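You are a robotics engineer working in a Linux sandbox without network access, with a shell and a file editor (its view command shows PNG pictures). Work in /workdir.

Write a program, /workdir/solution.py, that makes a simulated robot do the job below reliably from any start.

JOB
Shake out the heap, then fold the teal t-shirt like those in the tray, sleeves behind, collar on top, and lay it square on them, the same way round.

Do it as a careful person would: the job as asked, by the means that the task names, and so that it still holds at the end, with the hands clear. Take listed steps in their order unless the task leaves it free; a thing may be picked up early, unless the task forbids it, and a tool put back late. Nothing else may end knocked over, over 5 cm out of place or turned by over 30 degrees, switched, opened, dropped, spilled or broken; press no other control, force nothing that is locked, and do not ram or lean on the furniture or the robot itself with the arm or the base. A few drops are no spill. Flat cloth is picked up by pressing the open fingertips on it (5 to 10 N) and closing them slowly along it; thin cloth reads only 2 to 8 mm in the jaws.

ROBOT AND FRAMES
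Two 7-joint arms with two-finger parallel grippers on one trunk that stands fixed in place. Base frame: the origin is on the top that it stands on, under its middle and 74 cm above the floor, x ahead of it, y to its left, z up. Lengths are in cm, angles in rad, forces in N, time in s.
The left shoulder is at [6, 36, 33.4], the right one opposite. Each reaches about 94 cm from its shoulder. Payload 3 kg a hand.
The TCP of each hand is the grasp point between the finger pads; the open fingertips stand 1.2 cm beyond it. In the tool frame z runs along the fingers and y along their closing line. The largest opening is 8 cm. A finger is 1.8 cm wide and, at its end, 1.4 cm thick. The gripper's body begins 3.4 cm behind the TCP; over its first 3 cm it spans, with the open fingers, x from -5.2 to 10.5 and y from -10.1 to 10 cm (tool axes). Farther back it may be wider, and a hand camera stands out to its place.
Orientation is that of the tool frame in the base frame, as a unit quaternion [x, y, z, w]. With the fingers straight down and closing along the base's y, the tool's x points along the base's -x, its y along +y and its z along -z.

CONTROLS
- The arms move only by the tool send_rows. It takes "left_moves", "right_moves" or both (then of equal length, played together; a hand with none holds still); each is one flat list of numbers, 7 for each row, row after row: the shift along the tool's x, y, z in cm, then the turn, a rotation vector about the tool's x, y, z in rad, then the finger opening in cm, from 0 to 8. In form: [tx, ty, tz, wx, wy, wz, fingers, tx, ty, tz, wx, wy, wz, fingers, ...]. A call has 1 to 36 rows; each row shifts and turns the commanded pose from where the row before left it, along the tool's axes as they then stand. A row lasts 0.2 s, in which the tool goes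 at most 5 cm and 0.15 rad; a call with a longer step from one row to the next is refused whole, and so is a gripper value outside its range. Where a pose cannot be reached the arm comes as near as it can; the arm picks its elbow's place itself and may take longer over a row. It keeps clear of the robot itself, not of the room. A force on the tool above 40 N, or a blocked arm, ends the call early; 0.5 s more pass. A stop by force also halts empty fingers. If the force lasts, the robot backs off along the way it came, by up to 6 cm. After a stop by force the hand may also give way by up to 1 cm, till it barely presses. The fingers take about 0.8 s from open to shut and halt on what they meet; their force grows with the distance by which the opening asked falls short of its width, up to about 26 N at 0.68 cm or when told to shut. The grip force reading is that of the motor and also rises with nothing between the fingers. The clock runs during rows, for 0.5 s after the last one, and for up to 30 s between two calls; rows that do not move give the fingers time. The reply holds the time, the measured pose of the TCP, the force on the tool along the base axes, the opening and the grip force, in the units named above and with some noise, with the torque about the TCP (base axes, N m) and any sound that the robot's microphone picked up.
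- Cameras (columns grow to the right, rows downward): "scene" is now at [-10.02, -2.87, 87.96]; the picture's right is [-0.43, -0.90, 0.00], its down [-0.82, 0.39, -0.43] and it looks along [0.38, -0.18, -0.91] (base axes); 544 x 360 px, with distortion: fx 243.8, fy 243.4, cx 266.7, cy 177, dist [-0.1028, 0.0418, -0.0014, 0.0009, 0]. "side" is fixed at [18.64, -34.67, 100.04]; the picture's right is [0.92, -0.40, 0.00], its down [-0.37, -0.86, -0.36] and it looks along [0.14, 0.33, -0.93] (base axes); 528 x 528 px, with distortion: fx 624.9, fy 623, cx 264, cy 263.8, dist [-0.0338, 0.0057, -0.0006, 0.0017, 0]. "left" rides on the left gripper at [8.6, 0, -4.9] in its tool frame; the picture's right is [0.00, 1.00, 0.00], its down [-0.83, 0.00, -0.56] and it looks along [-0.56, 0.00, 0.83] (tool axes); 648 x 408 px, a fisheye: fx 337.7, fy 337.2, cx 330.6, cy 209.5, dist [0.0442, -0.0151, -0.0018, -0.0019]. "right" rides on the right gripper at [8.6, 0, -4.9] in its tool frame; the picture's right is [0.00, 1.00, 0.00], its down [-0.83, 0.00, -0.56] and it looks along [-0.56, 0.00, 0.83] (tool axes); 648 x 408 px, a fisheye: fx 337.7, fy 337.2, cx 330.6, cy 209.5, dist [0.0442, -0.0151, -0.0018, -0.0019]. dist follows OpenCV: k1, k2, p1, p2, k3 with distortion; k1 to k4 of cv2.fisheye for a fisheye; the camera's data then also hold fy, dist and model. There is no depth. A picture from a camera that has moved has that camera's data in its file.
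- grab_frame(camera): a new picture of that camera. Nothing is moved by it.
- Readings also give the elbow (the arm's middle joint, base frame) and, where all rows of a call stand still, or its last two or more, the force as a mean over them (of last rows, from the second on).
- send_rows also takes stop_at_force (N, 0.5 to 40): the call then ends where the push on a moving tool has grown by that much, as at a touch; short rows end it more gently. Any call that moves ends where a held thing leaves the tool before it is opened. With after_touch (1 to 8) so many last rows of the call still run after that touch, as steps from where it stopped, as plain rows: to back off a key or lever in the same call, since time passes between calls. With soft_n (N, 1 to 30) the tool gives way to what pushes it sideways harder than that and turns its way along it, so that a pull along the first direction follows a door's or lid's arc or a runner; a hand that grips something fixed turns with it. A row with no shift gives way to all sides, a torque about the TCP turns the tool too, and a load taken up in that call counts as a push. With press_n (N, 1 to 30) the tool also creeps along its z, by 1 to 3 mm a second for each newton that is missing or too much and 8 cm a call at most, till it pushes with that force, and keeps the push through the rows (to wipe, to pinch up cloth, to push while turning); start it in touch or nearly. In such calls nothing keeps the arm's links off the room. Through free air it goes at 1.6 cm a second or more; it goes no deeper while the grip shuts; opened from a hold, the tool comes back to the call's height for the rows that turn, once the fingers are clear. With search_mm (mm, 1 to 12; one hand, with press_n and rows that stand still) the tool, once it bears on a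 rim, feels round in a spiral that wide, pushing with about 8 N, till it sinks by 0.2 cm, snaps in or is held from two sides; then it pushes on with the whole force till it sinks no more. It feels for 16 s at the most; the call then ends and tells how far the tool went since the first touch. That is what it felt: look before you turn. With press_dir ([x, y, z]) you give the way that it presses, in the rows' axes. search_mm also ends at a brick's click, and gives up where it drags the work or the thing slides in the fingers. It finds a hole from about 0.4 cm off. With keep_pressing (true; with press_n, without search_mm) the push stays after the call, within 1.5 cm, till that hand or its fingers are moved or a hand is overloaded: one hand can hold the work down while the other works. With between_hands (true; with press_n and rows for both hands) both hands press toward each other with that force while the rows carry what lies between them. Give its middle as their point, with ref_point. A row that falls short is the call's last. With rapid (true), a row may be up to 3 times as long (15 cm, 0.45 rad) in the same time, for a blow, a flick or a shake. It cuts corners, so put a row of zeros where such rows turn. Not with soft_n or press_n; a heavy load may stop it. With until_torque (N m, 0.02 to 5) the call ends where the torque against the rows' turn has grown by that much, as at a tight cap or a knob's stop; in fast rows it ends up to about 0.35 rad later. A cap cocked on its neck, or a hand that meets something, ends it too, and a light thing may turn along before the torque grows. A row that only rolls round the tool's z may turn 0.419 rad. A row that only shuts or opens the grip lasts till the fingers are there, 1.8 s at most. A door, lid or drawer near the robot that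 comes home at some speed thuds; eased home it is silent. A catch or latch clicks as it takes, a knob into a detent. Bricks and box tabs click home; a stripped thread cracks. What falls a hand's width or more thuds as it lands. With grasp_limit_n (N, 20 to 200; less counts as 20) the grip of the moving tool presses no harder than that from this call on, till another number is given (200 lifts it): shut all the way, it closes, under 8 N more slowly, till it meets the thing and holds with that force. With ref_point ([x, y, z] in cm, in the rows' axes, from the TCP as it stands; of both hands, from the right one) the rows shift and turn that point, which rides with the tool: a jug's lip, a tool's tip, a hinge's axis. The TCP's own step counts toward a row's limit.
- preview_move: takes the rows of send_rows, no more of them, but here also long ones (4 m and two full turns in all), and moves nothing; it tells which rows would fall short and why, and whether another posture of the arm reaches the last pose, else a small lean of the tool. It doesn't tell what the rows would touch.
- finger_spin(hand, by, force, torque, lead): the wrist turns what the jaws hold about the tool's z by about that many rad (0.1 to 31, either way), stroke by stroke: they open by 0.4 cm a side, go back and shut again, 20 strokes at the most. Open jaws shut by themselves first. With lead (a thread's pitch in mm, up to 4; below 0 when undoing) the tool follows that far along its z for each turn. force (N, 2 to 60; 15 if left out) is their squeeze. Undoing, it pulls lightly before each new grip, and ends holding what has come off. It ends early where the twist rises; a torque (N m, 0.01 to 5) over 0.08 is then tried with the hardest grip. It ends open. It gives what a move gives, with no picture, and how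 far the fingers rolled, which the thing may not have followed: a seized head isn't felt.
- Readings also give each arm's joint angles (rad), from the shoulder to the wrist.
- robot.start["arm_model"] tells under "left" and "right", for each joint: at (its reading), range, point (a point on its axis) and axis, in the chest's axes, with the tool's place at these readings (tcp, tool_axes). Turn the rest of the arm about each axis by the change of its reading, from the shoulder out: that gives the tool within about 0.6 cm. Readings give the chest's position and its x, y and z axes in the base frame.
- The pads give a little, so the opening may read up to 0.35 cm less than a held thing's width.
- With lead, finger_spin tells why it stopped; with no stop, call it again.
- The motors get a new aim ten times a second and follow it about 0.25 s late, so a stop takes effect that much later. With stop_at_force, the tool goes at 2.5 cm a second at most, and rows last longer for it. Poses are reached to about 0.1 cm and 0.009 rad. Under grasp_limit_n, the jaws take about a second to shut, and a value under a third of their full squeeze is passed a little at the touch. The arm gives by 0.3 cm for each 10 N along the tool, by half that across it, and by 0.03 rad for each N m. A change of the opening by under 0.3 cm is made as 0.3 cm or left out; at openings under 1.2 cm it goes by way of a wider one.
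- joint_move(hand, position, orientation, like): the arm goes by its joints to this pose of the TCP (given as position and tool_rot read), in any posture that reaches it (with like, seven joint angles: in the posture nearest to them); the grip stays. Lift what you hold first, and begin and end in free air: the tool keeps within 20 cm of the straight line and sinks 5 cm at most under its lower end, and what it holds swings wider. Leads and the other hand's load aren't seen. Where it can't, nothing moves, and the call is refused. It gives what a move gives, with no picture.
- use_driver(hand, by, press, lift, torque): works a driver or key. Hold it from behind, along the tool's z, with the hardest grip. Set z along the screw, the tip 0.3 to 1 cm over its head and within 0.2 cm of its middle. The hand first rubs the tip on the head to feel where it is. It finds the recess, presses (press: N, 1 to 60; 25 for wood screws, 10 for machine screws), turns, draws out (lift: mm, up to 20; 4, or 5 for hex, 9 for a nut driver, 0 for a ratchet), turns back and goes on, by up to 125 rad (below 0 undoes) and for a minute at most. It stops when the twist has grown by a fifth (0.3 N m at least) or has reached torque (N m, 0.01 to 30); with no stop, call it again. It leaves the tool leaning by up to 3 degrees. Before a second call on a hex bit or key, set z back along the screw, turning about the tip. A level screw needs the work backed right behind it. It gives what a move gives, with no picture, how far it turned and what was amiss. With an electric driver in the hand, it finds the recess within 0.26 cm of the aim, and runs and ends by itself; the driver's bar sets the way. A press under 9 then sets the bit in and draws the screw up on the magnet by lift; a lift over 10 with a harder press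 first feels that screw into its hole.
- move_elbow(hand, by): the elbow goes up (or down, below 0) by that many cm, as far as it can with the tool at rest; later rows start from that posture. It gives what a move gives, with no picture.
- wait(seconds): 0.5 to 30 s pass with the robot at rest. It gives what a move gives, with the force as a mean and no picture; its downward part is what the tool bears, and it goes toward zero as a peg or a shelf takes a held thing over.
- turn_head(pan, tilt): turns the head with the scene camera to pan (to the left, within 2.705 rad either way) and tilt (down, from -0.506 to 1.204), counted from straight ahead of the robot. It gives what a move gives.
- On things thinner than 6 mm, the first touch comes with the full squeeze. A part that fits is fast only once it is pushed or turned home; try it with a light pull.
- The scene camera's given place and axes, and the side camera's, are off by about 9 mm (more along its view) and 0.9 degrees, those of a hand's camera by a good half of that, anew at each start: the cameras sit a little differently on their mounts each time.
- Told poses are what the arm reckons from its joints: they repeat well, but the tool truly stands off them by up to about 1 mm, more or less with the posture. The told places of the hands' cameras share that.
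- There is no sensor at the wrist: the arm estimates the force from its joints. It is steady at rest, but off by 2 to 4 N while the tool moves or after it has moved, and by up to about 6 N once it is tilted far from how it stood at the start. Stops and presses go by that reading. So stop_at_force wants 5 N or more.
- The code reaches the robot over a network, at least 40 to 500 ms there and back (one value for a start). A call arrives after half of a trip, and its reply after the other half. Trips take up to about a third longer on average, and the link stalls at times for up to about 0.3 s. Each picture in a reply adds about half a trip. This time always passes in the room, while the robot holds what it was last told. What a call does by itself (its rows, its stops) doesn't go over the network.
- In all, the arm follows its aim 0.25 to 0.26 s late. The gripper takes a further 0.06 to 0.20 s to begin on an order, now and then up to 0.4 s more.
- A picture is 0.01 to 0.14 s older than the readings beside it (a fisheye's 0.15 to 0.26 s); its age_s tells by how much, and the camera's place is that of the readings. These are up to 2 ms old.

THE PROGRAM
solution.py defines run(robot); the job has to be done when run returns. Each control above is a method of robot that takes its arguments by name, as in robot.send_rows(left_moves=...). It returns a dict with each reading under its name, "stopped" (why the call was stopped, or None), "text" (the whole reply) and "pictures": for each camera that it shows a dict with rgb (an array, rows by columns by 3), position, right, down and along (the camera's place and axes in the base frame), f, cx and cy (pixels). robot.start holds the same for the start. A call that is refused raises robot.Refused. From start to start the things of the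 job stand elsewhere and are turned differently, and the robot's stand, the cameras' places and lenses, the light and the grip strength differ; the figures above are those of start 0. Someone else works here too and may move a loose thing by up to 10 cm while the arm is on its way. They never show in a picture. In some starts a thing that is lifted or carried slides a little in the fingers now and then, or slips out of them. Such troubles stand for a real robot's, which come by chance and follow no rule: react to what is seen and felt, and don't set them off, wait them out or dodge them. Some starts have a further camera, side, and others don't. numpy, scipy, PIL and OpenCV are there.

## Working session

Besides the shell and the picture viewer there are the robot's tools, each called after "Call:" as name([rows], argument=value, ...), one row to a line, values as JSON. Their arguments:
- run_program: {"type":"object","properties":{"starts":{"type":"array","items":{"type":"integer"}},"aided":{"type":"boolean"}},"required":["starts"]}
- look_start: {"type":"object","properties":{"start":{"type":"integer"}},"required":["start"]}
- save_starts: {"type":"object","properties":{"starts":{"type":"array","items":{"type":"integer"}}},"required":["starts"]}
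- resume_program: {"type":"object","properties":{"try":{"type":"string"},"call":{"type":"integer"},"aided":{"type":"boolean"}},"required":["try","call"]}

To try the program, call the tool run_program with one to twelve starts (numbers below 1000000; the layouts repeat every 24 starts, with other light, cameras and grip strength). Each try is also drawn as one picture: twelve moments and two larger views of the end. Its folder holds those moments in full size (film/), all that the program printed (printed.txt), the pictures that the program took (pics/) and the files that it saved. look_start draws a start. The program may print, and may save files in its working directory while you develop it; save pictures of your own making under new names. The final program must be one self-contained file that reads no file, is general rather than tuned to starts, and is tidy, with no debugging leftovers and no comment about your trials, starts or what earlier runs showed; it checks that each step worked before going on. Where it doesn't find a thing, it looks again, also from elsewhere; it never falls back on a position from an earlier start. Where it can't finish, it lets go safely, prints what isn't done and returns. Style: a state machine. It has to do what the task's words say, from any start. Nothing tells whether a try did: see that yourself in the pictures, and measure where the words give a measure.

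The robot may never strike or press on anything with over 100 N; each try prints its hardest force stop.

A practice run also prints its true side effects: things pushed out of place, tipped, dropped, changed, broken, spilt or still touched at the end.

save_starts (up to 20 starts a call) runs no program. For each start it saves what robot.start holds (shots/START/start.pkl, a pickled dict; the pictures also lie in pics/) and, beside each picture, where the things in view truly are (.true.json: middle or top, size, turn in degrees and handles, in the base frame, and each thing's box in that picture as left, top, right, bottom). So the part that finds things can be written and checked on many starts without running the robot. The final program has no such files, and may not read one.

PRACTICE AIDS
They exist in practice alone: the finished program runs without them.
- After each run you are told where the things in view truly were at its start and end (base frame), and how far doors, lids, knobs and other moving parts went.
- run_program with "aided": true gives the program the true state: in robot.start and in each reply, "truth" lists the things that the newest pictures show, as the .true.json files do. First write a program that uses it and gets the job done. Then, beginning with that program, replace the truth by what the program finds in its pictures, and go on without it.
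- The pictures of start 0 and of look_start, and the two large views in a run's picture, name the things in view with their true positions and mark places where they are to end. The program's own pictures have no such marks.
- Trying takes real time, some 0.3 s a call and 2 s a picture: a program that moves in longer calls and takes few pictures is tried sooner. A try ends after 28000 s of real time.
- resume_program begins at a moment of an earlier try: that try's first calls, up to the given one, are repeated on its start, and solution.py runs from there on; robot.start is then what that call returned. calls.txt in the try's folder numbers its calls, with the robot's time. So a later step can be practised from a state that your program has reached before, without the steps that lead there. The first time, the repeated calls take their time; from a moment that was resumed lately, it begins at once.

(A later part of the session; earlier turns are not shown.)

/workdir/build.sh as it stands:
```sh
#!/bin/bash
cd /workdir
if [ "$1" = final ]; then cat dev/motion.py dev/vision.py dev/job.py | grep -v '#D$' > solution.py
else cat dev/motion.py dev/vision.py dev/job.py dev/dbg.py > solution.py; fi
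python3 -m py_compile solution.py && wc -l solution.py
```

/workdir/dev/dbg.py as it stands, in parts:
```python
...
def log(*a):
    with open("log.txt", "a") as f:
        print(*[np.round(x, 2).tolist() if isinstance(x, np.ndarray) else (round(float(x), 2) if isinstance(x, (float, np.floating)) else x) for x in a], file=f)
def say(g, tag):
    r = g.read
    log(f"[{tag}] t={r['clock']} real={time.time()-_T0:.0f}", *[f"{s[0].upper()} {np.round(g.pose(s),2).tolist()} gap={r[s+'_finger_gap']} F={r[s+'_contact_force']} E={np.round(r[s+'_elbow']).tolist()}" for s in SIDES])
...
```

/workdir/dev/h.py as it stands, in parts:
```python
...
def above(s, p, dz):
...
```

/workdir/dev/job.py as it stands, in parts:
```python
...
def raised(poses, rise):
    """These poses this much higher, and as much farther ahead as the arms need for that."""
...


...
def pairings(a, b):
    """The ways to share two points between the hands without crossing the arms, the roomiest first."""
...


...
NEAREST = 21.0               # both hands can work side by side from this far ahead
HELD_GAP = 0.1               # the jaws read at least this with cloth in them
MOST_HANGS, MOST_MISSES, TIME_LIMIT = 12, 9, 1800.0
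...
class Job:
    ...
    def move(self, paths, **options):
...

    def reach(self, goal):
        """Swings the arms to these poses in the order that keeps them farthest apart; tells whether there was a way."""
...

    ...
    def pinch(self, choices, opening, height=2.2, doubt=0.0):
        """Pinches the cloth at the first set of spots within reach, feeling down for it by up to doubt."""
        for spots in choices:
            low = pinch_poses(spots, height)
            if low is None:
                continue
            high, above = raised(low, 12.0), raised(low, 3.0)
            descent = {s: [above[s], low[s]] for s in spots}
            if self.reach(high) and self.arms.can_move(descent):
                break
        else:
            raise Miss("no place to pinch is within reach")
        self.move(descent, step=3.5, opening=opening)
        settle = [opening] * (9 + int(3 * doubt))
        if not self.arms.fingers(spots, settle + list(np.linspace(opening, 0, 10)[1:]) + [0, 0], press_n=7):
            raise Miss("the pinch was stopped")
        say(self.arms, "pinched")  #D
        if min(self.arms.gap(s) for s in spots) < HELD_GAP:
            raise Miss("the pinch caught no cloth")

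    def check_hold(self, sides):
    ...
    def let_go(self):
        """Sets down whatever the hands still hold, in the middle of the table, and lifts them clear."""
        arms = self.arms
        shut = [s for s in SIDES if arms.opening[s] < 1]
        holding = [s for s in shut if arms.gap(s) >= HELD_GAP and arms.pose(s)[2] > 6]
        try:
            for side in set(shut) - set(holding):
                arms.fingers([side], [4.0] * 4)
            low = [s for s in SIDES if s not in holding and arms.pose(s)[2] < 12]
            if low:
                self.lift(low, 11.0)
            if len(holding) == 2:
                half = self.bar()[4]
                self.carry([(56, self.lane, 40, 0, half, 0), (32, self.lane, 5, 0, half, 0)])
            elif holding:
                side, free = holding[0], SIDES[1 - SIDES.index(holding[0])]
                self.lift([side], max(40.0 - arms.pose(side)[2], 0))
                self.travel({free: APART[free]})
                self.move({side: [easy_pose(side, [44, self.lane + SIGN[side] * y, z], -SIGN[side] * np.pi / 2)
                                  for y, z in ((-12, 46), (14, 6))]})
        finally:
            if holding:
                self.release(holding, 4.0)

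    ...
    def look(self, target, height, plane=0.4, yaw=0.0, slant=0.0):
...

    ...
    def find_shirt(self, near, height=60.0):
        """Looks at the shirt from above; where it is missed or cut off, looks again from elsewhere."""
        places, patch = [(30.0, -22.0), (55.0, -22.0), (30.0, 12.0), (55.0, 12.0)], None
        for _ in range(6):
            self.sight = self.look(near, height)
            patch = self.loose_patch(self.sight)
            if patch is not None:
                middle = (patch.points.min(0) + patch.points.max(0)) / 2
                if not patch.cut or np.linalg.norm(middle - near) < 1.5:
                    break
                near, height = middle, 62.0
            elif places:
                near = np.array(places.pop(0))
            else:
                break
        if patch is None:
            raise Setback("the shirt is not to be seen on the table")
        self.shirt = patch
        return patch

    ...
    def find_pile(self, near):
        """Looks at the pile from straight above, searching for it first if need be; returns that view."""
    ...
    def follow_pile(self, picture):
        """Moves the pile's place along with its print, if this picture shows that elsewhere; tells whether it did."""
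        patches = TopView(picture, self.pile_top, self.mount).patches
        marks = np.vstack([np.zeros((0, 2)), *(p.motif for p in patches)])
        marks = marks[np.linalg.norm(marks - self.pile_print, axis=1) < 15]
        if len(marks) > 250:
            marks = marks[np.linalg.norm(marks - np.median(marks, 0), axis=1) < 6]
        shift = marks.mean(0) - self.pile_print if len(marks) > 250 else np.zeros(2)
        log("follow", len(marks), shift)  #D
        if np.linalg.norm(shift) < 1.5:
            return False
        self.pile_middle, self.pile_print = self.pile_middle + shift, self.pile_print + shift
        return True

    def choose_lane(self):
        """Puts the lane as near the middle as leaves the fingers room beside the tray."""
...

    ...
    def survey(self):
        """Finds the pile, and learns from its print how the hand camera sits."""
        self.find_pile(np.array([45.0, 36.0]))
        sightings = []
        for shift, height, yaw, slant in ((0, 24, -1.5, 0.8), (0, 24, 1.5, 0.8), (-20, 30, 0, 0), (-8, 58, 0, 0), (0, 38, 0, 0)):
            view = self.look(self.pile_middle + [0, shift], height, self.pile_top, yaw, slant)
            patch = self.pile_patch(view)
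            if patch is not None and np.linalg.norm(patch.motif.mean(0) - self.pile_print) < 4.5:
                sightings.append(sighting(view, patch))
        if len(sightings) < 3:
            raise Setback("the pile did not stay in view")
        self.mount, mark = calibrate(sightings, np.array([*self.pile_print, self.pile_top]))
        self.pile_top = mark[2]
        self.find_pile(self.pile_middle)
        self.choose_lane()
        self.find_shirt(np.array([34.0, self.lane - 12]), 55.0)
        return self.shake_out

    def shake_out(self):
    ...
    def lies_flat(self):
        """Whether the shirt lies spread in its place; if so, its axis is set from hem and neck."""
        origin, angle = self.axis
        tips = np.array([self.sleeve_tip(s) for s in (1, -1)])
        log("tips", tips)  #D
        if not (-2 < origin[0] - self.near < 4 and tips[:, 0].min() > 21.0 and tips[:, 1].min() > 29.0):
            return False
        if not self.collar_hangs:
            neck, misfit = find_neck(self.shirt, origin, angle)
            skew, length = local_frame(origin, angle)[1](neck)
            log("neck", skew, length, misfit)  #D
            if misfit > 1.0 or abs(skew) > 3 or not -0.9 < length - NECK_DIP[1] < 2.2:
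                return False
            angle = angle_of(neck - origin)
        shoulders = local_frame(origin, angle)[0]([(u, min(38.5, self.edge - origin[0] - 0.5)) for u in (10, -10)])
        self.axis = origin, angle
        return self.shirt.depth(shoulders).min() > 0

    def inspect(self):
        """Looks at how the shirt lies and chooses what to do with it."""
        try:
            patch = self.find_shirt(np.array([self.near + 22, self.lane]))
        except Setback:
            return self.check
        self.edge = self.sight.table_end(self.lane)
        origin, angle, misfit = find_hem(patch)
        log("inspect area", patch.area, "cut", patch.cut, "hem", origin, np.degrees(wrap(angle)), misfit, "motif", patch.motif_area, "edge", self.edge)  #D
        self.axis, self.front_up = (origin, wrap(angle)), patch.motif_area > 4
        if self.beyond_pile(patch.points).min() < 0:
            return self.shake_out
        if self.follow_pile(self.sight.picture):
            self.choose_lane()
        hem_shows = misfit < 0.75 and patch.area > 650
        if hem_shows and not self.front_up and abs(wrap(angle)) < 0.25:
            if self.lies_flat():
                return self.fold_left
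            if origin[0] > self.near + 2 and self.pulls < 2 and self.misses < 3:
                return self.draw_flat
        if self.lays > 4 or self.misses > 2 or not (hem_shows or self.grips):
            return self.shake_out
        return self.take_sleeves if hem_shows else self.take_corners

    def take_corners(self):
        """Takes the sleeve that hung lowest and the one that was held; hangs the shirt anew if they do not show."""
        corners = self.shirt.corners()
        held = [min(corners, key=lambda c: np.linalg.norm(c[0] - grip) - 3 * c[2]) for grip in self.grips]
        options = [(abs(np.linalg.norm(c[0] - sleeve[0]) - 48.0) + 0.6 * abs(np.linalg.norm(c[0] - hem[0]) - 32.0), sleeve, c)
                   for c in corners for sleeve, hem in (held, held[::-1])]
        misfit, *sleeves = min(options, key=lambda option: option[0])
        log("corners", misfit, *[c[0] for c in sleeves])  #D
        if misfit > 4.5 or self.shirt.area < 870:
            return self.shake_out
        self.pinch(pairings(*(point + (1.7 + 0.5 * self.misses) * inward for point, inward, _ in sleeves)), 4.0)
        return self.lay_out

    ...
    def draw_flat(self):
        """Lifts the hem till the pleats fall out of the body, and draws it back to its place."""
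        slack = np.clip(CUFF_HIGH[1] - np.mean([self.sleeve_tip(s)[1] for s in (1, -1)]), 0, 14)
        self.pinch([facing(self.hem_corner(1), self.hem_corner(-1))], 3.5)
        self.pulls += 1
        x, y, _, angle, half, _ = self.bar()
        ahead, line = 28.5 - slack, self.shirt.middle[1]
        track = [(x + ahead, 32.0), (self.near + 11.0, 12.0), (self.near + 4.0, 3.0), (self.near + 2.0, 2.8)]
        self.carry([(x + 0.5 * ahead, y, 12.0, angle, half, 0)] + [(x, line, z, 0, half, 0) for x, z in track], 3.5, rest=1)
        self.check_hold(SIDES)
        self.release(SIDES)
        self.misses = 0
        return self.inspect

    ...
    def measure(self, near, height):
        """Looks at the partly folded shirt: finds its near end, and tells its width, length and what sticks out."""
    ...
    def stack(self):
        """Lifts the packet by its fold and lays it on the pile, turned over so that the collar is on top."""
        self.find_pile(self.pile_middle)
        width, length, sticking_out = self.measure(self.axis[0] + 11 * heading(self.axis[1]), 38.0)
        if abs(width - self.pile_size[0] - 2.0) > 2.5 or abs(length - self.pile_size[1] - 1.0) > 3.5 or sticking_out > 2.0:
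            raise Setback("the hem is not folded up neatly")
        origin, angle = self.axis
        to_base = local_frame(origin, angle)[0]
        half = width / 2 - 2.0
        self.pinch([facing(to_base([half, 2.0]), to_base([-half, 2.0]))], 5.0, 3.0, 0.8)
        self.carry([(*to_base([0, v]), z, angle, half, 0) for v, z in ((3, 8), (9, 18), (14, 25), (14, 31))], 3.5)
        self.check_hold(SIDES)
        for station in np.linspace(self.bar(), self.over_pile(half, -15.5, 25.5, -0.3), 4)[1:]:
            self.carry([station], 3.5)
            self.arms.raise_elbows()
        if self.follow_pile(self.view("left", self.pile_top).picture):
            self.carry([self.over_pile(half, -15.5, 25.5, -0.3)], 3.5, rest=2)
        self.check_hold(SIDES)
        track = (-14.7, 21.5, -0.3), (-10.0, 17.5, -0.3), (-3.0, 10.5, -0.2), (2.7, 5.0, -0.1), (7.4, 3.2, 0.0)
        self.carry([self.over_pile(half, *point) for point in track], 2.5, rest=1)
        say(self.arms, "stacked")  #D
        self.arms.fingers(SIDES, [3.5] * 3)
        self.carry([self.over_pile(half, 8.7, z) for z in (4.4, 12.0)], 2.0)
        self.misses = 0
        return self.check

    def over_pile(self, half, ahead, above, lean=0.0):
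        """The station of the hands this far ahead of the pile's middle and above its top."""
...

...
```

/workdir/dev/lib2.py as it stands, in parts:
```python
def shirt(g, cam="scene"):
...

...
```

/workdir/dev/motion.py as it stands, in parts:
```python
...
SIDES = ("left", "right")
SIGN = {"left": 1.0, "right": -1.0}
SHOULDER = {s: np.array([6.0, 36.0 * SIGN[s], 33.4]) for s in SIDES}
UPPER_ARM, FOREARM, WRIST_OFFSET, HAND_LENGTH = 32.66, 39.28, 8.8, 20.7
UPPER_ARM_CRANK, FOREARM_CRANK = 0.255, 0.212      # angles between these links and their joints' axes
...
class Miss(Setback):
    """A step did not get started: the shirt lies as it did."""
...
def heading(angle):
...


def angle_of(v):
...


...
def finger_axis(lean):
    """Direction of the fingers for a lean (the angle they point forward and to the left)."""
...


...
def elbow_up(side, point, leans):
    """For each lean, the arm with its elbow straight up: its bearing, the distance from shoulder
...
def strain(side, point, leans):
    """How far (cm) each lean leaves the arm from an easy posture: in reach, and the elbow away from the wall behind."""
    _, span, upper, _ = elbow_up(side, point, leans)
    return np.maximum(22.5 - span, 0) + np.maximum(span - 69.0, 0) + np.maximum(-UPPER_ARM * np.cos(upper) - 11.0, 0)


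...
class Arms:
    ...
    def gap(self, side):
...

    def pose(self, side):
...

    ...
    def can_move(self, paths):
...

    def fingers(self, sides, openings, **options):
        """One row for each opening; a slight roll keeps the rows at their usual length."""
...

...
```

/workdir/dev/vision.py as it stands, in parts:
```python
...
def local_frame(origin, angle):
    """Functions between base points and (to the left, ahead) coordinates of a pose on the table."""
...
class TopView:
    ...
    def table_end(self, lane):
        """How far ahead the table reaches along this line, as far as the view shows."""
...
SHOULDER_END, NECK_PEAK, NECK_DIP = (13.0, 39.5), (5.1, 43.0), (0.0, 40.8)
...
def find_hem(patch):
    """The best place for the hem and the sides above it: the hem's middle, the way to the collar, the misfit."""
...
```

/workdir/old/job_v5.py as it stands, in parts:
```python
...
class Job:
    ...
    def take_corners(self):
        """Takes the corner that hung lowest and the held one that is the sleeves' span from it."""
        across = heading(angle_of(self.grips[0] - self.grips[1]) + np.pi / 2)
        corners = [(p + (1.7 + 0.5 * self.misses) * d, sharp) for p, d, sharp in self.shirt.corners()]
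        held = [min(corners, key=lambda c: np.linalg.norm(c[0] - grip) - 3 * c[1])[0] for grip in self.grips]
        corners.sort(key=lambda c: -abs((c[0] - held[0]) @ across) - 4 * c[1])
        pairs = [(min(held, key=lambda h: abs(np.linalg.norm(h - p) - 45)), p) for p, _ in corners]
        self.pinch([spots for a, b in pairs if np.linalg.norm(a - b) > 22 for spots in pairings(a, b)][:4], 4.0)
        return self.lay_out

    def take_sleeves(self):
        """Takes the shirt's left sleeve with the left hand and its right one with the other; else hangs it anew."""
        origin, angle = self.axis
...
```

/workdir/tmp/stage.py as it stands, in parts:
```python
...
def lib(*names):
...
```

```bash
cd /workdir && cat runs/042_start43/printed.txt | head -30; tail -5 runs/042_start43/calls.txt; cat tmp/stage.py; cat tmp/dg.py; cat tmp/insp.py
```

```text
142 322.9 s wait
143 323.2 s grab_frame
144 326.6 s joint_move
145 326.9 s grab_frame
146 331.1 s joint_move
import sys,glob
from geo import *
def gam(im):
    g=np.log(0.5)/np.log(np.clip(np.median(im[im>0])/255,0.1,0.9)); return (255*(im/255.)**min(g,1)).astype(np.uint8)
def tile(f,tag='',res=5.4,box=(12,68,-40,35)):
    c=load(f); o=gam(ortho(c,0.3,*box,res)); cv2.putText(o,tag,(4,16),0,.55,(255,255,0),2); return o
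def sheet(ims,cols=4,out='/workdir/tmp/o.png'):
    ims=list(ims)
    while len(ims)%cols: ims.append(np.zeros_like(ims[0]))
    save(out,np.vstack([np.hstack(ims[i:i+cols]) for i in range(0,len(ims),cols)]))
def pics(run,start,cam): return [f for f in sorted(glob.glob(f'/workdir/runs/{run:03d}_start{start}/pics/*_{cam}.png')) if '/000_' not in f]
def lib(*names):
    G={}
    exec('\n'.join(open(f'/workdir/dev/{n}.py').read() for n in names),G); return G
class Draw:
    def __init__(s,view,box=(8,72,-42,40),k=1.0):
        s.k=k; s.box=box; r=np.clip(view.rgb*130,0,255).astype(np.uint8); r[view.unseen]//=2
        a=[int((box[0]-4)*5),int((box[1]-4)*5),int((box[2]+56)*5),int((box[3]+56)*5)]
        s.im=cv2.resize(np.ascontiguousarray(r[a[0]:a[1],a[2]:a[3]][::-1,::-1]),None,fx=k,fy=k,interpolation=cv2.INTER_CUBIC)
    def px(s,p): return (int(round(((s.box[3]-p[1])*5-.5)*s.k-.5)),int(round(((s.box[1]-p[0])*5-.5)*s.k-.5)))
    def dots(s,P,c,r=1):
        for p in np.atleast_2d(P): cv2.circle(s.im,s.px(p),r,c,-1 if r<3 else 1)
    def text(s,t,row=0): cv2.putText(s.im,t,(3,14+15*row),0,.45,(255,255,0),1,cv2.LINE_AA)
import sys,re,json,glob,os
from stage import *
G=lib('motion','vision','job','dbg'); G['log']=lambda*a:None
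def arrs(l): return [json.loads(x) for x in re.findall(r'\[[^\]]*\]',l)]
for d in sorted(glob.glob('/workdir/runs/035_start*')):
    L=open(d+'/log.txt').read().split('\n')
    calls=[l.split() for l in open(d+'/calls.txt') if l[0].isdigit()]
    grabs=[float(c[1]) for c in calls if c[-1]=='grab_frame']
    files=[f for f in sorted(glob.glob(d+'/pics/*.png')) if '/000_' not in f]
    if len(files)!=len(grabs): print('mismatch',d,len(files),len(grabs))
    prev=None; tail=None
    for i,l in enumerate(L):
        if l.startswith('tail'): tail=np.linalg.norm(np.array(arrs(l)[0])-[44,16])
        if l.startswith('[laid]'): a=arrs(l[7:]); grips=[np.array(a[0][:2]),np.array(a[2][:2])]
        if l.startswith('[STATE'):
            name=l.split()[1][:-1]
            if name in('open_out','lay_out'): prev=name
            if name=='take_corners' and prev=='open_out':
                t=float(l.split()[2][2:]); k=int(np.argmin(np.abs(np.array(grabs)-t-0.3)))
                c=load(files[k]); v=G['TopView'](c,0.4,np.zeros(6)); p=max((p for p in v.patches if p.middle[1]<25),key=lambda p:p.area)
                across=G['heading'](G['angle_of'](grips[0]-grips[1])+np.pi/2)
                cs=[(q,s) for q,dd,s in p.corners()]
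                held=[min(cs,key=lambda c:np.linalg.norm(c[0]-g)-3*c[1])[0] for g in grips]
                cs.sort(key=lambda c:-abs((c[0]-held[0])@across)-4*c[1])
                nxt=[x for x in L[i:] if x.startswith('inspect')]
                print(d[-7:],t,'tail %.1f area %d'%(tail,p.area),'span %.1f'%np.linalg.norm(held[0]-held[1]),[np.round([np.linalg.norm(q-h) for h in held],1).tolist() for q,_ in cs[:2]],'->',nxt[0][8:75] if nxt else '')
import sys,re
from stage import *
# insp.py RUN starts... : top views taken from high up, one row per start
run=int(sys.argv[1]); starts=[a for a in sys.argv[2:] if '=' not in a]; opt=dict(a.split('=') for a in sys.argv[2:] if '=' in a)
n=int(opt.get('n',6)); res=float(opt.get('res',4.0)); skip=int(opt.get('skip',0))
rows=[]
for s in starts:
    ims=[]
    for f in pics(run,s,'left'):
        c=load(f)
        if c['position'][2]>58.5 and c['position'][1]<10 and int(f.split('/')[-1][:3])>38:
            ims.append(tile(f,f"{s}:{f.split('/')[-1][:3]}",res,(12,70,-36,30)))
    ims=ims[skip:skip+n]
    while len(ims)<n: ims.append(np.zeros((int(58*res),int(66*res),3),np.uint8))
    rows+=ims
sheet(rows,int(opt.get('c',n)))
```

```bash
cd /workdir && cp dev/job.py old/job_v6.py && cp dev/motion.py old/motion_v6.py && python3 - <<'EOF'
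import re
def sub(path, old, new):
    s=open(path).read(); assert s.count(old)==1,(path,old[:60],s.count(old)); open(path,'w').write(s.replace(old,new))
M,J='dev/motion.py','dev/job.py'
sub(M,'''    """How far (cm) each lean leaves the arm from an easy posture: in reach, and the elbow away from the wall behind."""
    _, span, upper, _ = elbow_up(side, point, leans)
    return np.maximum(22.5 - span, 0) + np.maximum(span - 69.0, 0) + np.maximum(-UPPER_ARM * np.cos(upper) - 11.0, 0)
''','''    """How far (cm) each lean leaves the arm from an easy posture: in reach, the elbow away from the wall behind
    and the wrist away from the other arm's base."""
    _, span, upper, _ = elbow_up(side, point, leans)
    wrist = point - HAND_LENGTH * finger_axis(leans)
    crowding = np.interp(wrist[:, 2], [23, 33], [20, 27.5]) - np.linalg.norm(wrist[:, :2] - SHOULDER[OTHER[side]][:2], axis=1)
    return np.maximum([22.5 - span, span - 69.0, -UPPER_ARM * np.cos(upper) - 11.0, crowding], 0).sum(0)
''')
sub(M,'''SIGN = {"left": 1.0, "right": -1.0}
''','''SIGN = {"left": 1.0, "right": -1.0}
OTHER = {"left": "right", "right": "left"}
''')
sub(J,"side, free = holding[0], SIDES[1 - SIDES.index(holding[0])]","side, free = holding[0], OTHER[holding[0]]")
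sub(J,'''            high, above = raised(low, 12.0), raised(low, 3.0)
            descent = {s: [above[s], low[s]] for s in spots}
            if self.reach(high) and self.arms.can_move(descent):
''','''            descent = {s: [raised(low, rise)[s] for rise in (8.0, 3.0, 0.0)] for s in spots}
            if self.reach(raised(low, 12.0)) and self.arms.can_move(descent):
''')
sub(J,'''        self.move(descent, step=3.5, opening=opening)
        settle = [opening] * (9 + int(3 * doubt))
        if not self.arms.fingers(spots, settle + list(np.linspace(opening, 0, 10)[1:]) + [0, 0], press_n=7):
            raise Miss("the pinch was stopped")
        say(self.arms, "pinched")  #D
        if min(self.arms.gap(s) for s in spots) < HELD_GAP:
            raise Miss("the pinch caught no cloth")
''','''        self.move(descent, step=4.2, opening=opening)
        self.close_on_cloth(spots, opening, 7 + int(3 * doubt))
        say(self.arms, "pinched")  #D
        self.arms.move({s: [self.arms.pose(s) + [0, 0, 1.2, 0, 0, 0]] for s in spots})
        if min(self.arms.gap(s) for s in spots) < HELD_GAP:
            raise Miss("the pinch caught no cloth")

    def close_on_cloth(self, sides, opening, rests):
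        """Presses the open fingertips down and closes them slowly; after a stop by force, goes on from there."""
        for _ in range(4):
            steps = [opening] * rests + list(np.arange(opening, 0, -0.45)[1:]) if opening > 1.2 else []
            if self.arms.fingers(sides, steps + [0, 0, 0], press_n=5):
                return
            opening, rests = min(self.arms.gap(s) for s in sides), 2
        raise Miss("the pinch was stopped")
''')
sub(J,'''        held = [min(corners, key=lambda c: np.linalg.norm(c[0] - grip) - 3 * c[2]) for grip in self.grips]
        options = [(abs(np.linalg.norm(c[0] - sleeve[0]) - 48.0) + 0.6 * abs(np.linalg.norm(c[0] - hem[0]) - 32.0), sleeve, c)
                   for c in corners for sleeve, hem in (held, held[::-1])]
        misfit, *sleeves = min(options, key=lambda option: option[0])
        log("corners", misfit, *[c[0] for c in sleeves])  #D
        if misfit > 4.5 or self.shirt.area < 870:
            return self.shake_out
        self.pinch(pairings(*(point + (1.7 + 0.5 * self.misses) * inward for point, inward, _ in sleeves)), 4.0)
''','''        across = heading(angle_of(self.grips[0] - self.grips[1]) + np.pi / 2)
        held = [min(corners, key=lambda c: np.linalg.norm(c[0] - grip) - 3 * c[2]) for grip in self.grips]
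        lowest = max(corners, key=lambda c: abs((c[0] - held[0][0]) @ across) + 4 * c[2])
        hem, sleeve = sorted(held, key=lambda c: np.linalg.norm(c[0] - lowest[0]))
        misfit = abs(np.linalg.norm(lowest[0] - sleeve[0]) - 48.0) + 0.6 * abs(np.linalg.norm(lowest[0] - hem[0]) - 32.0)
        log("corners", misfit, hem[0], sleeve[0], lowest[0])  #D
        if misfit > 6.0 or self.shirt.area < 780:
            return self.shake_out
        self.pinch(pairings(*(point + (1.7 + 0.5 * self.misses) * inward for point, inward, _ in (sleeve, lowest))), 4.0)
''')
sub(J,'''        self.edge = self.sight.table_end(self.lane)
        origin, angle, misfit = find_hem(patch)''','''        origin, angle, misfit = find_hem(patch)''')
sub(J,'''        self.choose_lane()
        self.find_shirt(np.array([34.0, self.lane - 12]), 55.0)''','''        self.choose_lane()
        self.edge = self.look(np.array([56.0, self.lane]), 50.0, 0.0).table_end(self.lane)
        log("edge", self.edge)  #D
        self.find_shirt(np.array([34.0, self.lane - 12]), 55.0)''')
sub(J,'''        """Finds the pile, and learns from its print how the hand camera sits."""''','''        """Finds the pile, learns from its print how the hand camera sits, and finds the table's end and the heap."""''')
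sub(J,"not -0.9 < length - NECK_DIP[1] < 2.2","not -2.0 < length - NECK_DIP[1] < 2.2")
sub(J,'''        ahead, line = 28.5 - slack, self.shirt.middle[1]
        track = [(x + ahead, 32.0),''','''        top = np.clip(self.edge - 33.0, 25.0, 32.0)
        ahead, line = top - 3.5 - slack, self.shirt.middle[1]
        track = [(x + ahead, top),''')
sub(J,'''                middle = (patch.points.min(0) + patch.points.max(0)) / 2
''','''                middle = np.clip((patch.points.min(0) + patch.points.max(0)) / 2, *places_box)
''')
sub(J,'''        places, patch = [(30.0, -22.0), (55.0, -22.0), (30.0, 12.0), (55.0, 12.0)], None
''','''        places, patch = [(x, y) for y in VIEW_RANGE[:, 1] for x in VIEW_RANGE[:, 0]], None
''')
sub(J,"*places_box","*VIEW_RANGE")
sub(J,'''HELD_GAP = 0.1 ''','''VIEW_RANGE = np.array([[30.0, -22.0], [55.0, 12.0]])      # where the left camera can look straight down from high up
HELD_GAP = 0.1 ''')
sub(J,'''        self.find_pile(self.pile_middle)
        width, length, sticking_out = self.measure(self.axis[0] + 11 * heading(self.axis[1]), 38.0)
''','''        self.find_pile(self.pile_middle)
        strip_angle = self.axis[1]
        width, length, sticking_out = self.measure(self.axis[0] + 11 * heading(strip_angle), 38.0)
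''')
sub(J,'''        origin, angle = self.axis
        to_base = local_frame(origin, angle)[0]
        half = width / 2 - 2.0
''','''        origin, angle = self.axis[0], (self.axis[1] + strip_angle) / 2
        to_base = local_frame(origin, angle)[0]
        half = width / 2 - 2.0
''')
sub(J,"track = (-14.7, 21.5, -0.3), (-10.0, 17.5, -0.3), (-3.0, 10.5, -0.2), (2.7, 5.0, -0.1), (7.4, 3.2, 0.0)","track = (-14.3, 21.5, -0.3), (-9.6, 17.5, -0.3), (-2.6, 10.5, -0.2), (3.1, 5.0, -0.1), (7.8, 3.2, 0.0)")
s=open(J).read().replace("self.over_pile(half, -15.5, 25.5, -0.3)","self.over_pile(half, -15.1, 25.5, -0.3)").replace("self.over_pile(half, 8.7, z)","self.over_pile(half, 9.1, z)"); open(J,'w').write(s)
sub(J,'''        if len(marks) > 250:
            marks = marks[np.linalg.norm(marks - np.median(marks, 0), axis=1) < 6]
        shift = marks.mean(0) - self.pile_print if len(marks) > 250 else np.zeros(2)''','''        if len(marks):
            marks = marks[np.linalg.norm(marks - np.median(marks, 0), axis=1) < 6]
        shift = marks.mean(0) - self.pile_print if len(marks) > 330 else np.zeros(2)''')
sub(J,"if np.linalg.norm(shift) < 1.5:\n            return False","if np.linalg.norm(shift) < 2.0:\n            return False")
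EOF
grep -h "^follow" runs/042_start*/log.txt | awk '{print $2,$3,$4}' | sort -n | awk 'NR%3==0' | tr '\n' ';'; ./build.sh && cd tmp && python3 mock.py | cut -c1-170 | grep -v "^\[pinched\|^\[up\|^\[laid" | tail -50
```

```text
0 [0.0, 0.0];562 [0.13, -0.0];566 [-0.15, 0.11];567 [-0.09, -0.18];569 [-0.03, -0.08];569 [0.14, 0.03];573 [-0.02, -0.09];573 [0.22, -0.02];574 [-0.14, 0.17];576 [-0.15, 0.07];577 [0.25, -0.03];586 [0.08, 0.05];589 [0.11, 0.09];597 [0.01, -0.09];604 [0.03, -0.07];609 [0.09, -0.02];616 [-0.24, -0.05];637 [0.21, 0.0];1088 solution.py
follow 547 [-1.28, 0.9]
[STATE take_corners] t=81.8 real=1 L [44.55, -7.5, 52.42, 0.0, -0.35, 0.0] gap=3.5 F=[0.0, 0.0, 0.0] E=[19.0, 26.0, 62.0] R [41.0, -76.0, 28.0, 0.2, 0.0, 0.0] gap=3.5 F=[
corners 0.54 [27.58, -33.9] [27.83, 16.19] [57.07, -21.25]
[STATE lay_out] t=94.5 real=1 L [28.73, 14.75, 3.4, -0.91, 0.0, -0.0] gap=0.4 F=[0.0, 0.0, 0.0] E=[19.0, 26.0, 62.0] R [55.79, -20.13, 3.4, 2.23, -0.0, 0.0] gap=0.4 F=[0.
[STATE inspect] t=109.9 real=2 L [57.0, 15.0, 14.0, -1.57, 0.0, 0.0] gap=3.5 F=[0.0, 0.0, 0.0] E=[19.0, 26.0, 62.0] R [57.0, -30.75, 14.0, 1.57, 0.0, 0.0] gap=3.5 F=[0.0,
inspect area 1105.8 cut False hem [29.66, -4.37] -2.4 0.27 motif 0.0 edge 60.0
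follow 547 [-1.28, 0.9]
tips [[24.8, 27.8], [22.48, 32.79]]
[STATE draw_flat] t=115.9 real=2 L [44.55, -7.5, 52.42, 0.0, -0.35, 0.0] gap=3.5 F=[0.0, 0.0, 0.0] E=[19.0, 26.0, 62.0] R [41.0, -76.0, 28.0, 0.2, 0.0, 0.0] gap=3.5 F=[0.
[STATE inspect] t=136.7 real=2 L [25.0, 8.43, 13.8, -1.57, 0.0, -0.0] gap=3.5 F=[0.0, 0.0, 0.0] E=[19.0, 26.0, 62.0] R [25.0, -18.45, 13.8, 1.57, -0.2, -0.15] gap=3.5 F=[
inspect area 1409.8 cut False hem [21.27, -4.6] -1.28 0.27 motif 0.0 edge 60.0
follow 548 [-1.3, 0.85]
tips [[24.33, 31.65], [23.95, 32.91]]
[STATE fold_left] t=142.7 real=2 L [44.55, -7.5, 52.42, 0.0, -0.35, 0.0] gap=3.5 F=[0.0, 0.0, 0.0] E=[19.0, 26.0, 62.0] R [41.0, -76.0, 28.0, 0.2, 0.0, 0.0] gap=3.5 F=[0.
side 1 [22.83, 30.65]
[STATE fold_right] t=161.9 real=2 L [51.83, -8.61, 13.8, -0.02, 0.0, -0.0] gap=3.0 F=[0.0, 0.0, 0.0] E=[19.0, 26.0, 62.0] R [23.37, -0.04, 13.8, -0.02, 0.0, -0.0] gap=3.0
half [0.61, 0.33] 3.86 0.12 10.19
side -1 [16.99, 35.13]
[STATE fold_hem] t=186.1 real=2 L [24.08, -8.79, 13.8, 0.05, 0.0, 0.0] gap=3.0 F=[0.0, 0.0, 0.0] E=[19.0, 26.0, 62.0] R [57.08, -5.21, 13.8, 0.05, 0.0, 0.0] gap=3.0 F=[0.
measure [21.6, -6.3] 0.0 width 19.61 length 43.45 out 0.23
[landed] t=209.7 real=3 L [61.86, 1.69, 4.2, -1.57, -0.3, -0.15] gap=0.4 F=[0.0, 0.0, 0.0] E=[19.0, 26.0, 62.0] R [61.93, -13.92, 4.2, 1.58, -0.3, 0.1] gap=0.4 F=[0.0, 0.
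[STATE stack] t=212.5 real=3 L [61.86, 1.69, 15.2, -1.57, -0.3, -0.15] gap=3.5 F=[0.0, 0.0, 0.0] E=[19.0, 26.0, 62.0] R [61.93, -13.92, 15.2, 1.58, -0.3, 0.1] gap=3.5 F=[
pile [42.71, 38.5] -12.54 [17.21, 21.26] 353.56 [2.94, -0.69]
measure [38.39, -6.62] 0.0 width 19.7 length 21.99 out 0.51
elbow right 8.55 [-3.9, -33.28, 64.39]
elbow left -10.0 [19.23, 25.81, 61.51]
elbow right 9.78 [-3.9, -33.28, 64.39]
elbow left -14.76 [19.23, 25.81, 61.51]
elbow right 10.19 [-3.9, -33.28, 64.39]
follow 0 [0.0, 0.0]
[stacked] t=247.9 real=3 L [52.03, 44.47, 8.08, -1.79, -0.0, -0.15] gap=0.4 F=[0.0, 0.0, 0.0] E=[19.0, 26.0, 62.0] R [48.62, 29.14, 8.08, 1.35, -0.0, 0.1] gap=0.4 F=[0.0,
[STATE check] t=250.9 real=3 L [53.3, 44.19, 16.88, -1.79, 0.0, -0.15] gap=3.5 F=[0.0, 0.0, 0.0] E=[19.0, 26.0, 62.0] R [49.89, 28.86, 16.88, 1.35, 0.0, 0.1] gap=3.5 F=[0
check [-8.45, -10.31] [8.23, 9.91] 314.84 20.32 print 0.0 -0.12 -0.02 overhang -0.16
SETBACK the shirt is neither on the table nor on the pile
[STATE recover] t=259.9 real=3 L [48.45, 38.5, 33.93, 0.0, -0.43, 0.0] gap=3.5 F=[0.0, 0.0, 0.0] E=[19.0, 26.0, 62.0] R [41.0, -76.0, 28.0, 0.2, 0.0, 0.0] gap=3.5 F=[0.0,
[STATE inspect] t=259.9 real=3 L [48.45, 38.5, 33.93, 0.0, -0.43, 0.0] gap=3.5 F=[0.0, 0.0, 0.0] E=[19.0, 26.0, 62.0] R [41.0, -76.0, 28.0, 0.2, 0.0, 0.0] gap=3.5 F=[0.0,
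inspect area 1409.8 cut False hem [21.27, -4.6] -1.28 0.27 motif 0.0 edge 60.0
follow 548 [-1.3, 0.85]
tips [[24.33, 31.65], [23.95, 32.91]]
[STATE fold_left] t=262.9 real=3 L [44.55, -7.5, 52.42, 0.0, -0.35, 0.0] gap=3.5 F=[0.0, 0.0, 0.0] E=[19.0, 26.0, 62.0] R [41.0, -76.0, 28.0, 0.2, 0.0, 0.0] gap=3.5 F=[0.
side 1 [22.43, 30.65]
[STATE fold_right] t=282.1 real=4 L [51.84, -8.21, 13.8, -0.02, 0.0, -0.0] gap=3.0 F=[0.0, 0.0, 0.0] E=[19.0, 26.0, 62.0] R [23.78, 0.35, 13.8, -0.02, 0.0, -0.0] gap=3.0 
half [0.61, 0.33] 3.86 0.12 10.19
side -1 [16.99, 35.13]
[STATE fold_hem] t=306.3 real=4 L [24.08, -8.79, 13.8, 0.05, 0.0, 0.0] gap=3.0 F=[0.0, 0.0, 0.0] E=[19.0, 26.0, 62.0] R [57.08, -5.21, 13.8, 0.05, 0.0, 0.0] gap=3.0 F=[0.
measure [21.6, -6.3] 0.0 width 19.61 length 43.45 out 0.23
[landed] t=329.9 real=4 L [61.86, 1.69, 4.2, -1.57, -0.3, -0.15] gap=0.4 F=[0.0, 0.0, 0.0] E=[19.0, 26.0, 62.0] R [61.93, -13.92, 4.2, 1.58, -0.3, 0.1] gap=0.4 F=[0.0, 0.
[STATE withdraw] t=332.7 real=4 L [61.86, 1.69, 15.2, -1.57, -0.3, -0.15] gap=3.5 F=[0.0, 0.0, 0.0] E=[19.0, 26.0, 62.0] R [61.93, -13.92, 15.2, 1.58, -0.3, 0.1] gap=3.5 

3.862236261367798
```

```bash
cd /workdir/tmp && cat > cmp.py <<'EOF'
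from stage import *
A={};exec(open('/workdir/old/motion_v6.py').read()+open('/workdir/dev/vision.py').read()+open('/workdir/old/job_v6.py').read(),A)
B=lib('motion','vision','job')
for mid,ang in (((41.1,39.7),-12.8),((38,36),0),((47.9,41.6),11.4),((38.5,40),18)):
    a=np.radians(ang)
    for ahead,z,lean in ((-15.1,31,-.3),(-9.6,23,-.3),(-2.6,16,-.2)):
        p=np.array(mid)+ahead*A['heading'](a)
        print(mid,ahead,[np.round(np.r_[G['bar_poses'](*p,z,a,7.3,lean)['left'][4:],G['bar_poses'](*p,z,a,7.3,lean)['right'][4:]],2).tolist() for G in (A,B)])
B['log']=lambda*a:None
for p in ((22,-22),(20,-28),(24,-33),(18,-20),(16,-15),(26,-38)):
    for yaw in (-1.5,-0.5,-2.5):
        low=B['pinch_poses']({'left':(np.array(p,float),yaw)},2.2)
        print(p,yaw,None if low is None else [np.round(B['raised'](low,r)['left'],2).tolist() for r in (0,3,8,12)])
EOF
python3 cmp.py
```

```text
(41.1, 39.7) -15.1 [[-0.45, -0.1, -0.25, 0.15], [-0.45, -0.1, -0.45, 0.2]]
(41.1, 39.7) -9.6 [[-0.3, -0.1, -0.3, 0.2], [-0.3, -0.1, -0.3, 0.2]]
(41.1, 39.7) -2.6 [[-0.2, -0.1, -0.2, 0.2], [-0.2, -0.1, -0.2, 0.2]]
(38, 36) -15.1 [[-0.75, -0.2, -0.3, 0.1], [-0.75, -0.2, -0.45, 0.1]]
(38, 36) -9.6 [[-0.4, -0.15, -0.3, 0.15], [-0.4, -0.15, -0.3, 0.15]]
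(38, 36) -2.6 [[-0.2, -0.15, -0.2, 0.15], [-0.2, -0.15, -0.2, 0.15]]
(47.9, 41.6) -15.1 [[-0.3, -0.25, -0.3, 0.05], [-0.3, -0.25, -0.3, 0.05]]
(47.9, 41.6) -9.6 [[-0.3, -0.15, -0.3, 0.15], [-0.3, -0.15, -0.3, 0.15]]
(47.9, 41.6) -2.6 [[-0.2, -0.1, -0.1, 0.25], [-0.2, -0.1, -0.1, 0.25]]
(38.5, 40) -15.1 [[-0.7, -0.45, -0.35, 0.0], [-0.7, -0.45, -0.35, 0.0]]
(38.5, 40) -9.6 [[-0.35, -0.3, -0.35, 0.0], [-0.35, -0.3, -0.35, 0.0]]
(38.5, 40) -2.6 [[-0.1, -0.2, -0.25, 0.05], [-0.1, -0.2, -0.25, 0.05]]
(22, -22) -1.5 [[22.0, -22.0, 2.2, -1.5, 0.0, -0.0], [24.0, -22.0, 5.2, -1.5, 0.0, -0.0], [28.0, -22.0, 10.2, -1.5, 0.0, -0.0], [30.0, -22.0, 14.2, -1.5, 0.0, -0.0]]
(22, -22) -0.5 [[22.0, -22.0, 2.2, -0.5, 0.0, -0.0], [24.0, -22.0, 5.2, -0.5, 0.0, -0.0], [28.0, -22.0, 10.2, -0.5, 0.0, -0.0], [30.0, -22.0, 14.2, -0.5, 0.0, -0.0]]
(22, -22) -2.5 [[22.0, -22.0, 2.2, -2.5, -0.0, -0.0], [24.0, -22.0, 5.2, -2.5, -0.0, -0.0], [28.0, -22.0, 10.2, -2.5, -0.0, -0.0], [30.0, -22.0, 14.2, -2.5, -0.0, -0.0]]
(20, -28) -1.5 [[20.0, -28.0, 2.2, -1.5, 0.02, -0.35], [22.0, -28.0, 5.2, -1.5, 0.02, -0.35], [27.0, -28.0, 10.2, -1.5, 0.02, -0.35], [30.0, -28.0, 14.2, -1.5, 0.02, -0.35]]
(20, -28) -0.5 [[20.0, -28.0, 2.2, -0.5, -0.26, 0.14], [22.0, -28.0, 5.2, -0.5, -0.26, 0.14], [26.0, -28.0, 10.2, -0.5, -0.26, 0.14], [28.0, -28.0, 14.2, -0.5, -0.26, 0.14]]
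(20, -28) -2.5 [[20.0, -28.0, 2.2, -2.5, -0.16, -0.12], [22.0, -28.0, 5.2, -2.5, -0.16, -0.12], [27.0, -28.0, 10.2, -2.5, -0.16, -0.12], [29.0, -28.0, 14.2, -2.5, -0.16, -0.12]]
(24, -33) -1.5 [[24.0, -33.0, 2.2, -1.5, 0.02, -0.35], [26.0, -33.0, 5.2, -1.5, 0.02, -0.35], [30.0, -33.0, 10.2, -1.5, 0.02, -0.35], [33.0, -33.0, 14.2, -1.5, 0.02, -0.35]]
(24, -33) -0.5 [[24.0, -33.0, 2.2, -0.5, -0.13, 0.07], [26.0, -33.0, 5.2, -0.5, -0.13, 0.07], [29.0, -33.0, 10.2, -0.5, -0.13, 0.07], [31.0, -33.0, 14.2, -0.5, -0.13, 0.07]]
(24, -33) -2.5 [[24.0, -33.0, 2.2, -2.5, -0.08, -0.06], [26.0, -33.0, 5.2, -2.5, -0.08, -0.06], [30.0, -33.0, 10.2, -2.5, -0.08, -0.06], [32.0, -33.0, 14.2, -2.5, -0.08, -0.06]]
(18, -20) -1.5 [[18.0, -20.0, 2.2, -1.5, 0.0, -0.0], [22.0, -20.0, 5.2, -1.5, 0.0, -0.0], [27.0, -20.0, 10.2, -1.5, 0.0, -0.0], [29.0, -20.0, 14.2, -1.5, 0.0, -0.0]]
(18, -20) -0.5 [[18.0, -20.0, 2.2, -0.5, 0.0, -0.0], [22.0, -20.0, 5.2, -0.5, 0.0, -0.0], [27.0, -20.0, 10.2, -0.5, 0.0, -0.0], [29.0, -20.0, 14.2, -0.5, 0.0, -0.0]]
(18, -20) -2.5 [[18.0, -20.0, 2.2, -2.5, -0.0, -0.0], [22.0, -20.0, 5.2, -2.5, -0.0, -0.0], [27.0, -20.0, 10.2, -2.5, -0.0, -0.0], [29.0, -20.0, 14.2, -2.5, -0.0, -0.0]]
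(16, -15) -1.5 [[16.0, -15.0, 2.2, -1.5, 0.0, -0.0], [16.0, -15.0, 5.2, -1.5, 0.0, -0.0], [22.0, -15.0, 10.2, -1.5, 0.0, -0.0], [24.0, -15.0, 14.2, -1.5, 0.0, -0.0]]
(16, -15) -0.5 [[16.0, -15.0, 2.2, -0.5, 0.0, -0.0], [16.0, -15.0, 5.2, -0.5, 0.0, -0.0], [22.0, -15.0, 10.2, -0.5, 0.0, -0.0], [24.0, -15.0, 14.2, -0.5, 0.0, -0.0]]
(16, -15) -2.5 [[16.0, -15.0, 2.2, -2.5, -0.0, -0.0], [16.0, -15.0, 5.2, -2.5, -0.0, -0.0], [22.0, -15.0, 10.2, -2.5, -0.0, -0.0], [24.0, -15.0, 14.2, -2.5, -0.0, -0.0]]
(26, -38) -1.5 [[26.0, -38.0, 2.2, -1.5, 0.0, -0.0], [28.0, -38.0, 5.2, -1.5, 0.0, -0.0], [32.0, -38.0, 10.2, -1.5, 0.0, -0.0], [34.0, -38.0, 14.2, -1.5, 0.0, -0.0]]
(26, -38) -0.5 [[26.0, -38.0, 2.2, -0.5, 0.0, -0.0], [28.0, -38.0, 5.2, -0.5, 0.0, -0.0], [32.0, -38.0, 10.2, -0.5, 0.0, -0.0], [34.0, -38.0, 14.2, -0.5, 0.0, -0.0]]
(26, -38) -2.5 [[26.0, -38.0, 2.2, -2.5, -0.0, -0.0], [28.0, -38.0, 5.2, -2.5, -0.0, -0.0], [32.0, -38.0, 10.2, -2.5, -0.0, -0.0], [34.0, -38.0, 14.2, -2.5, -0.0, -0.0]]
```

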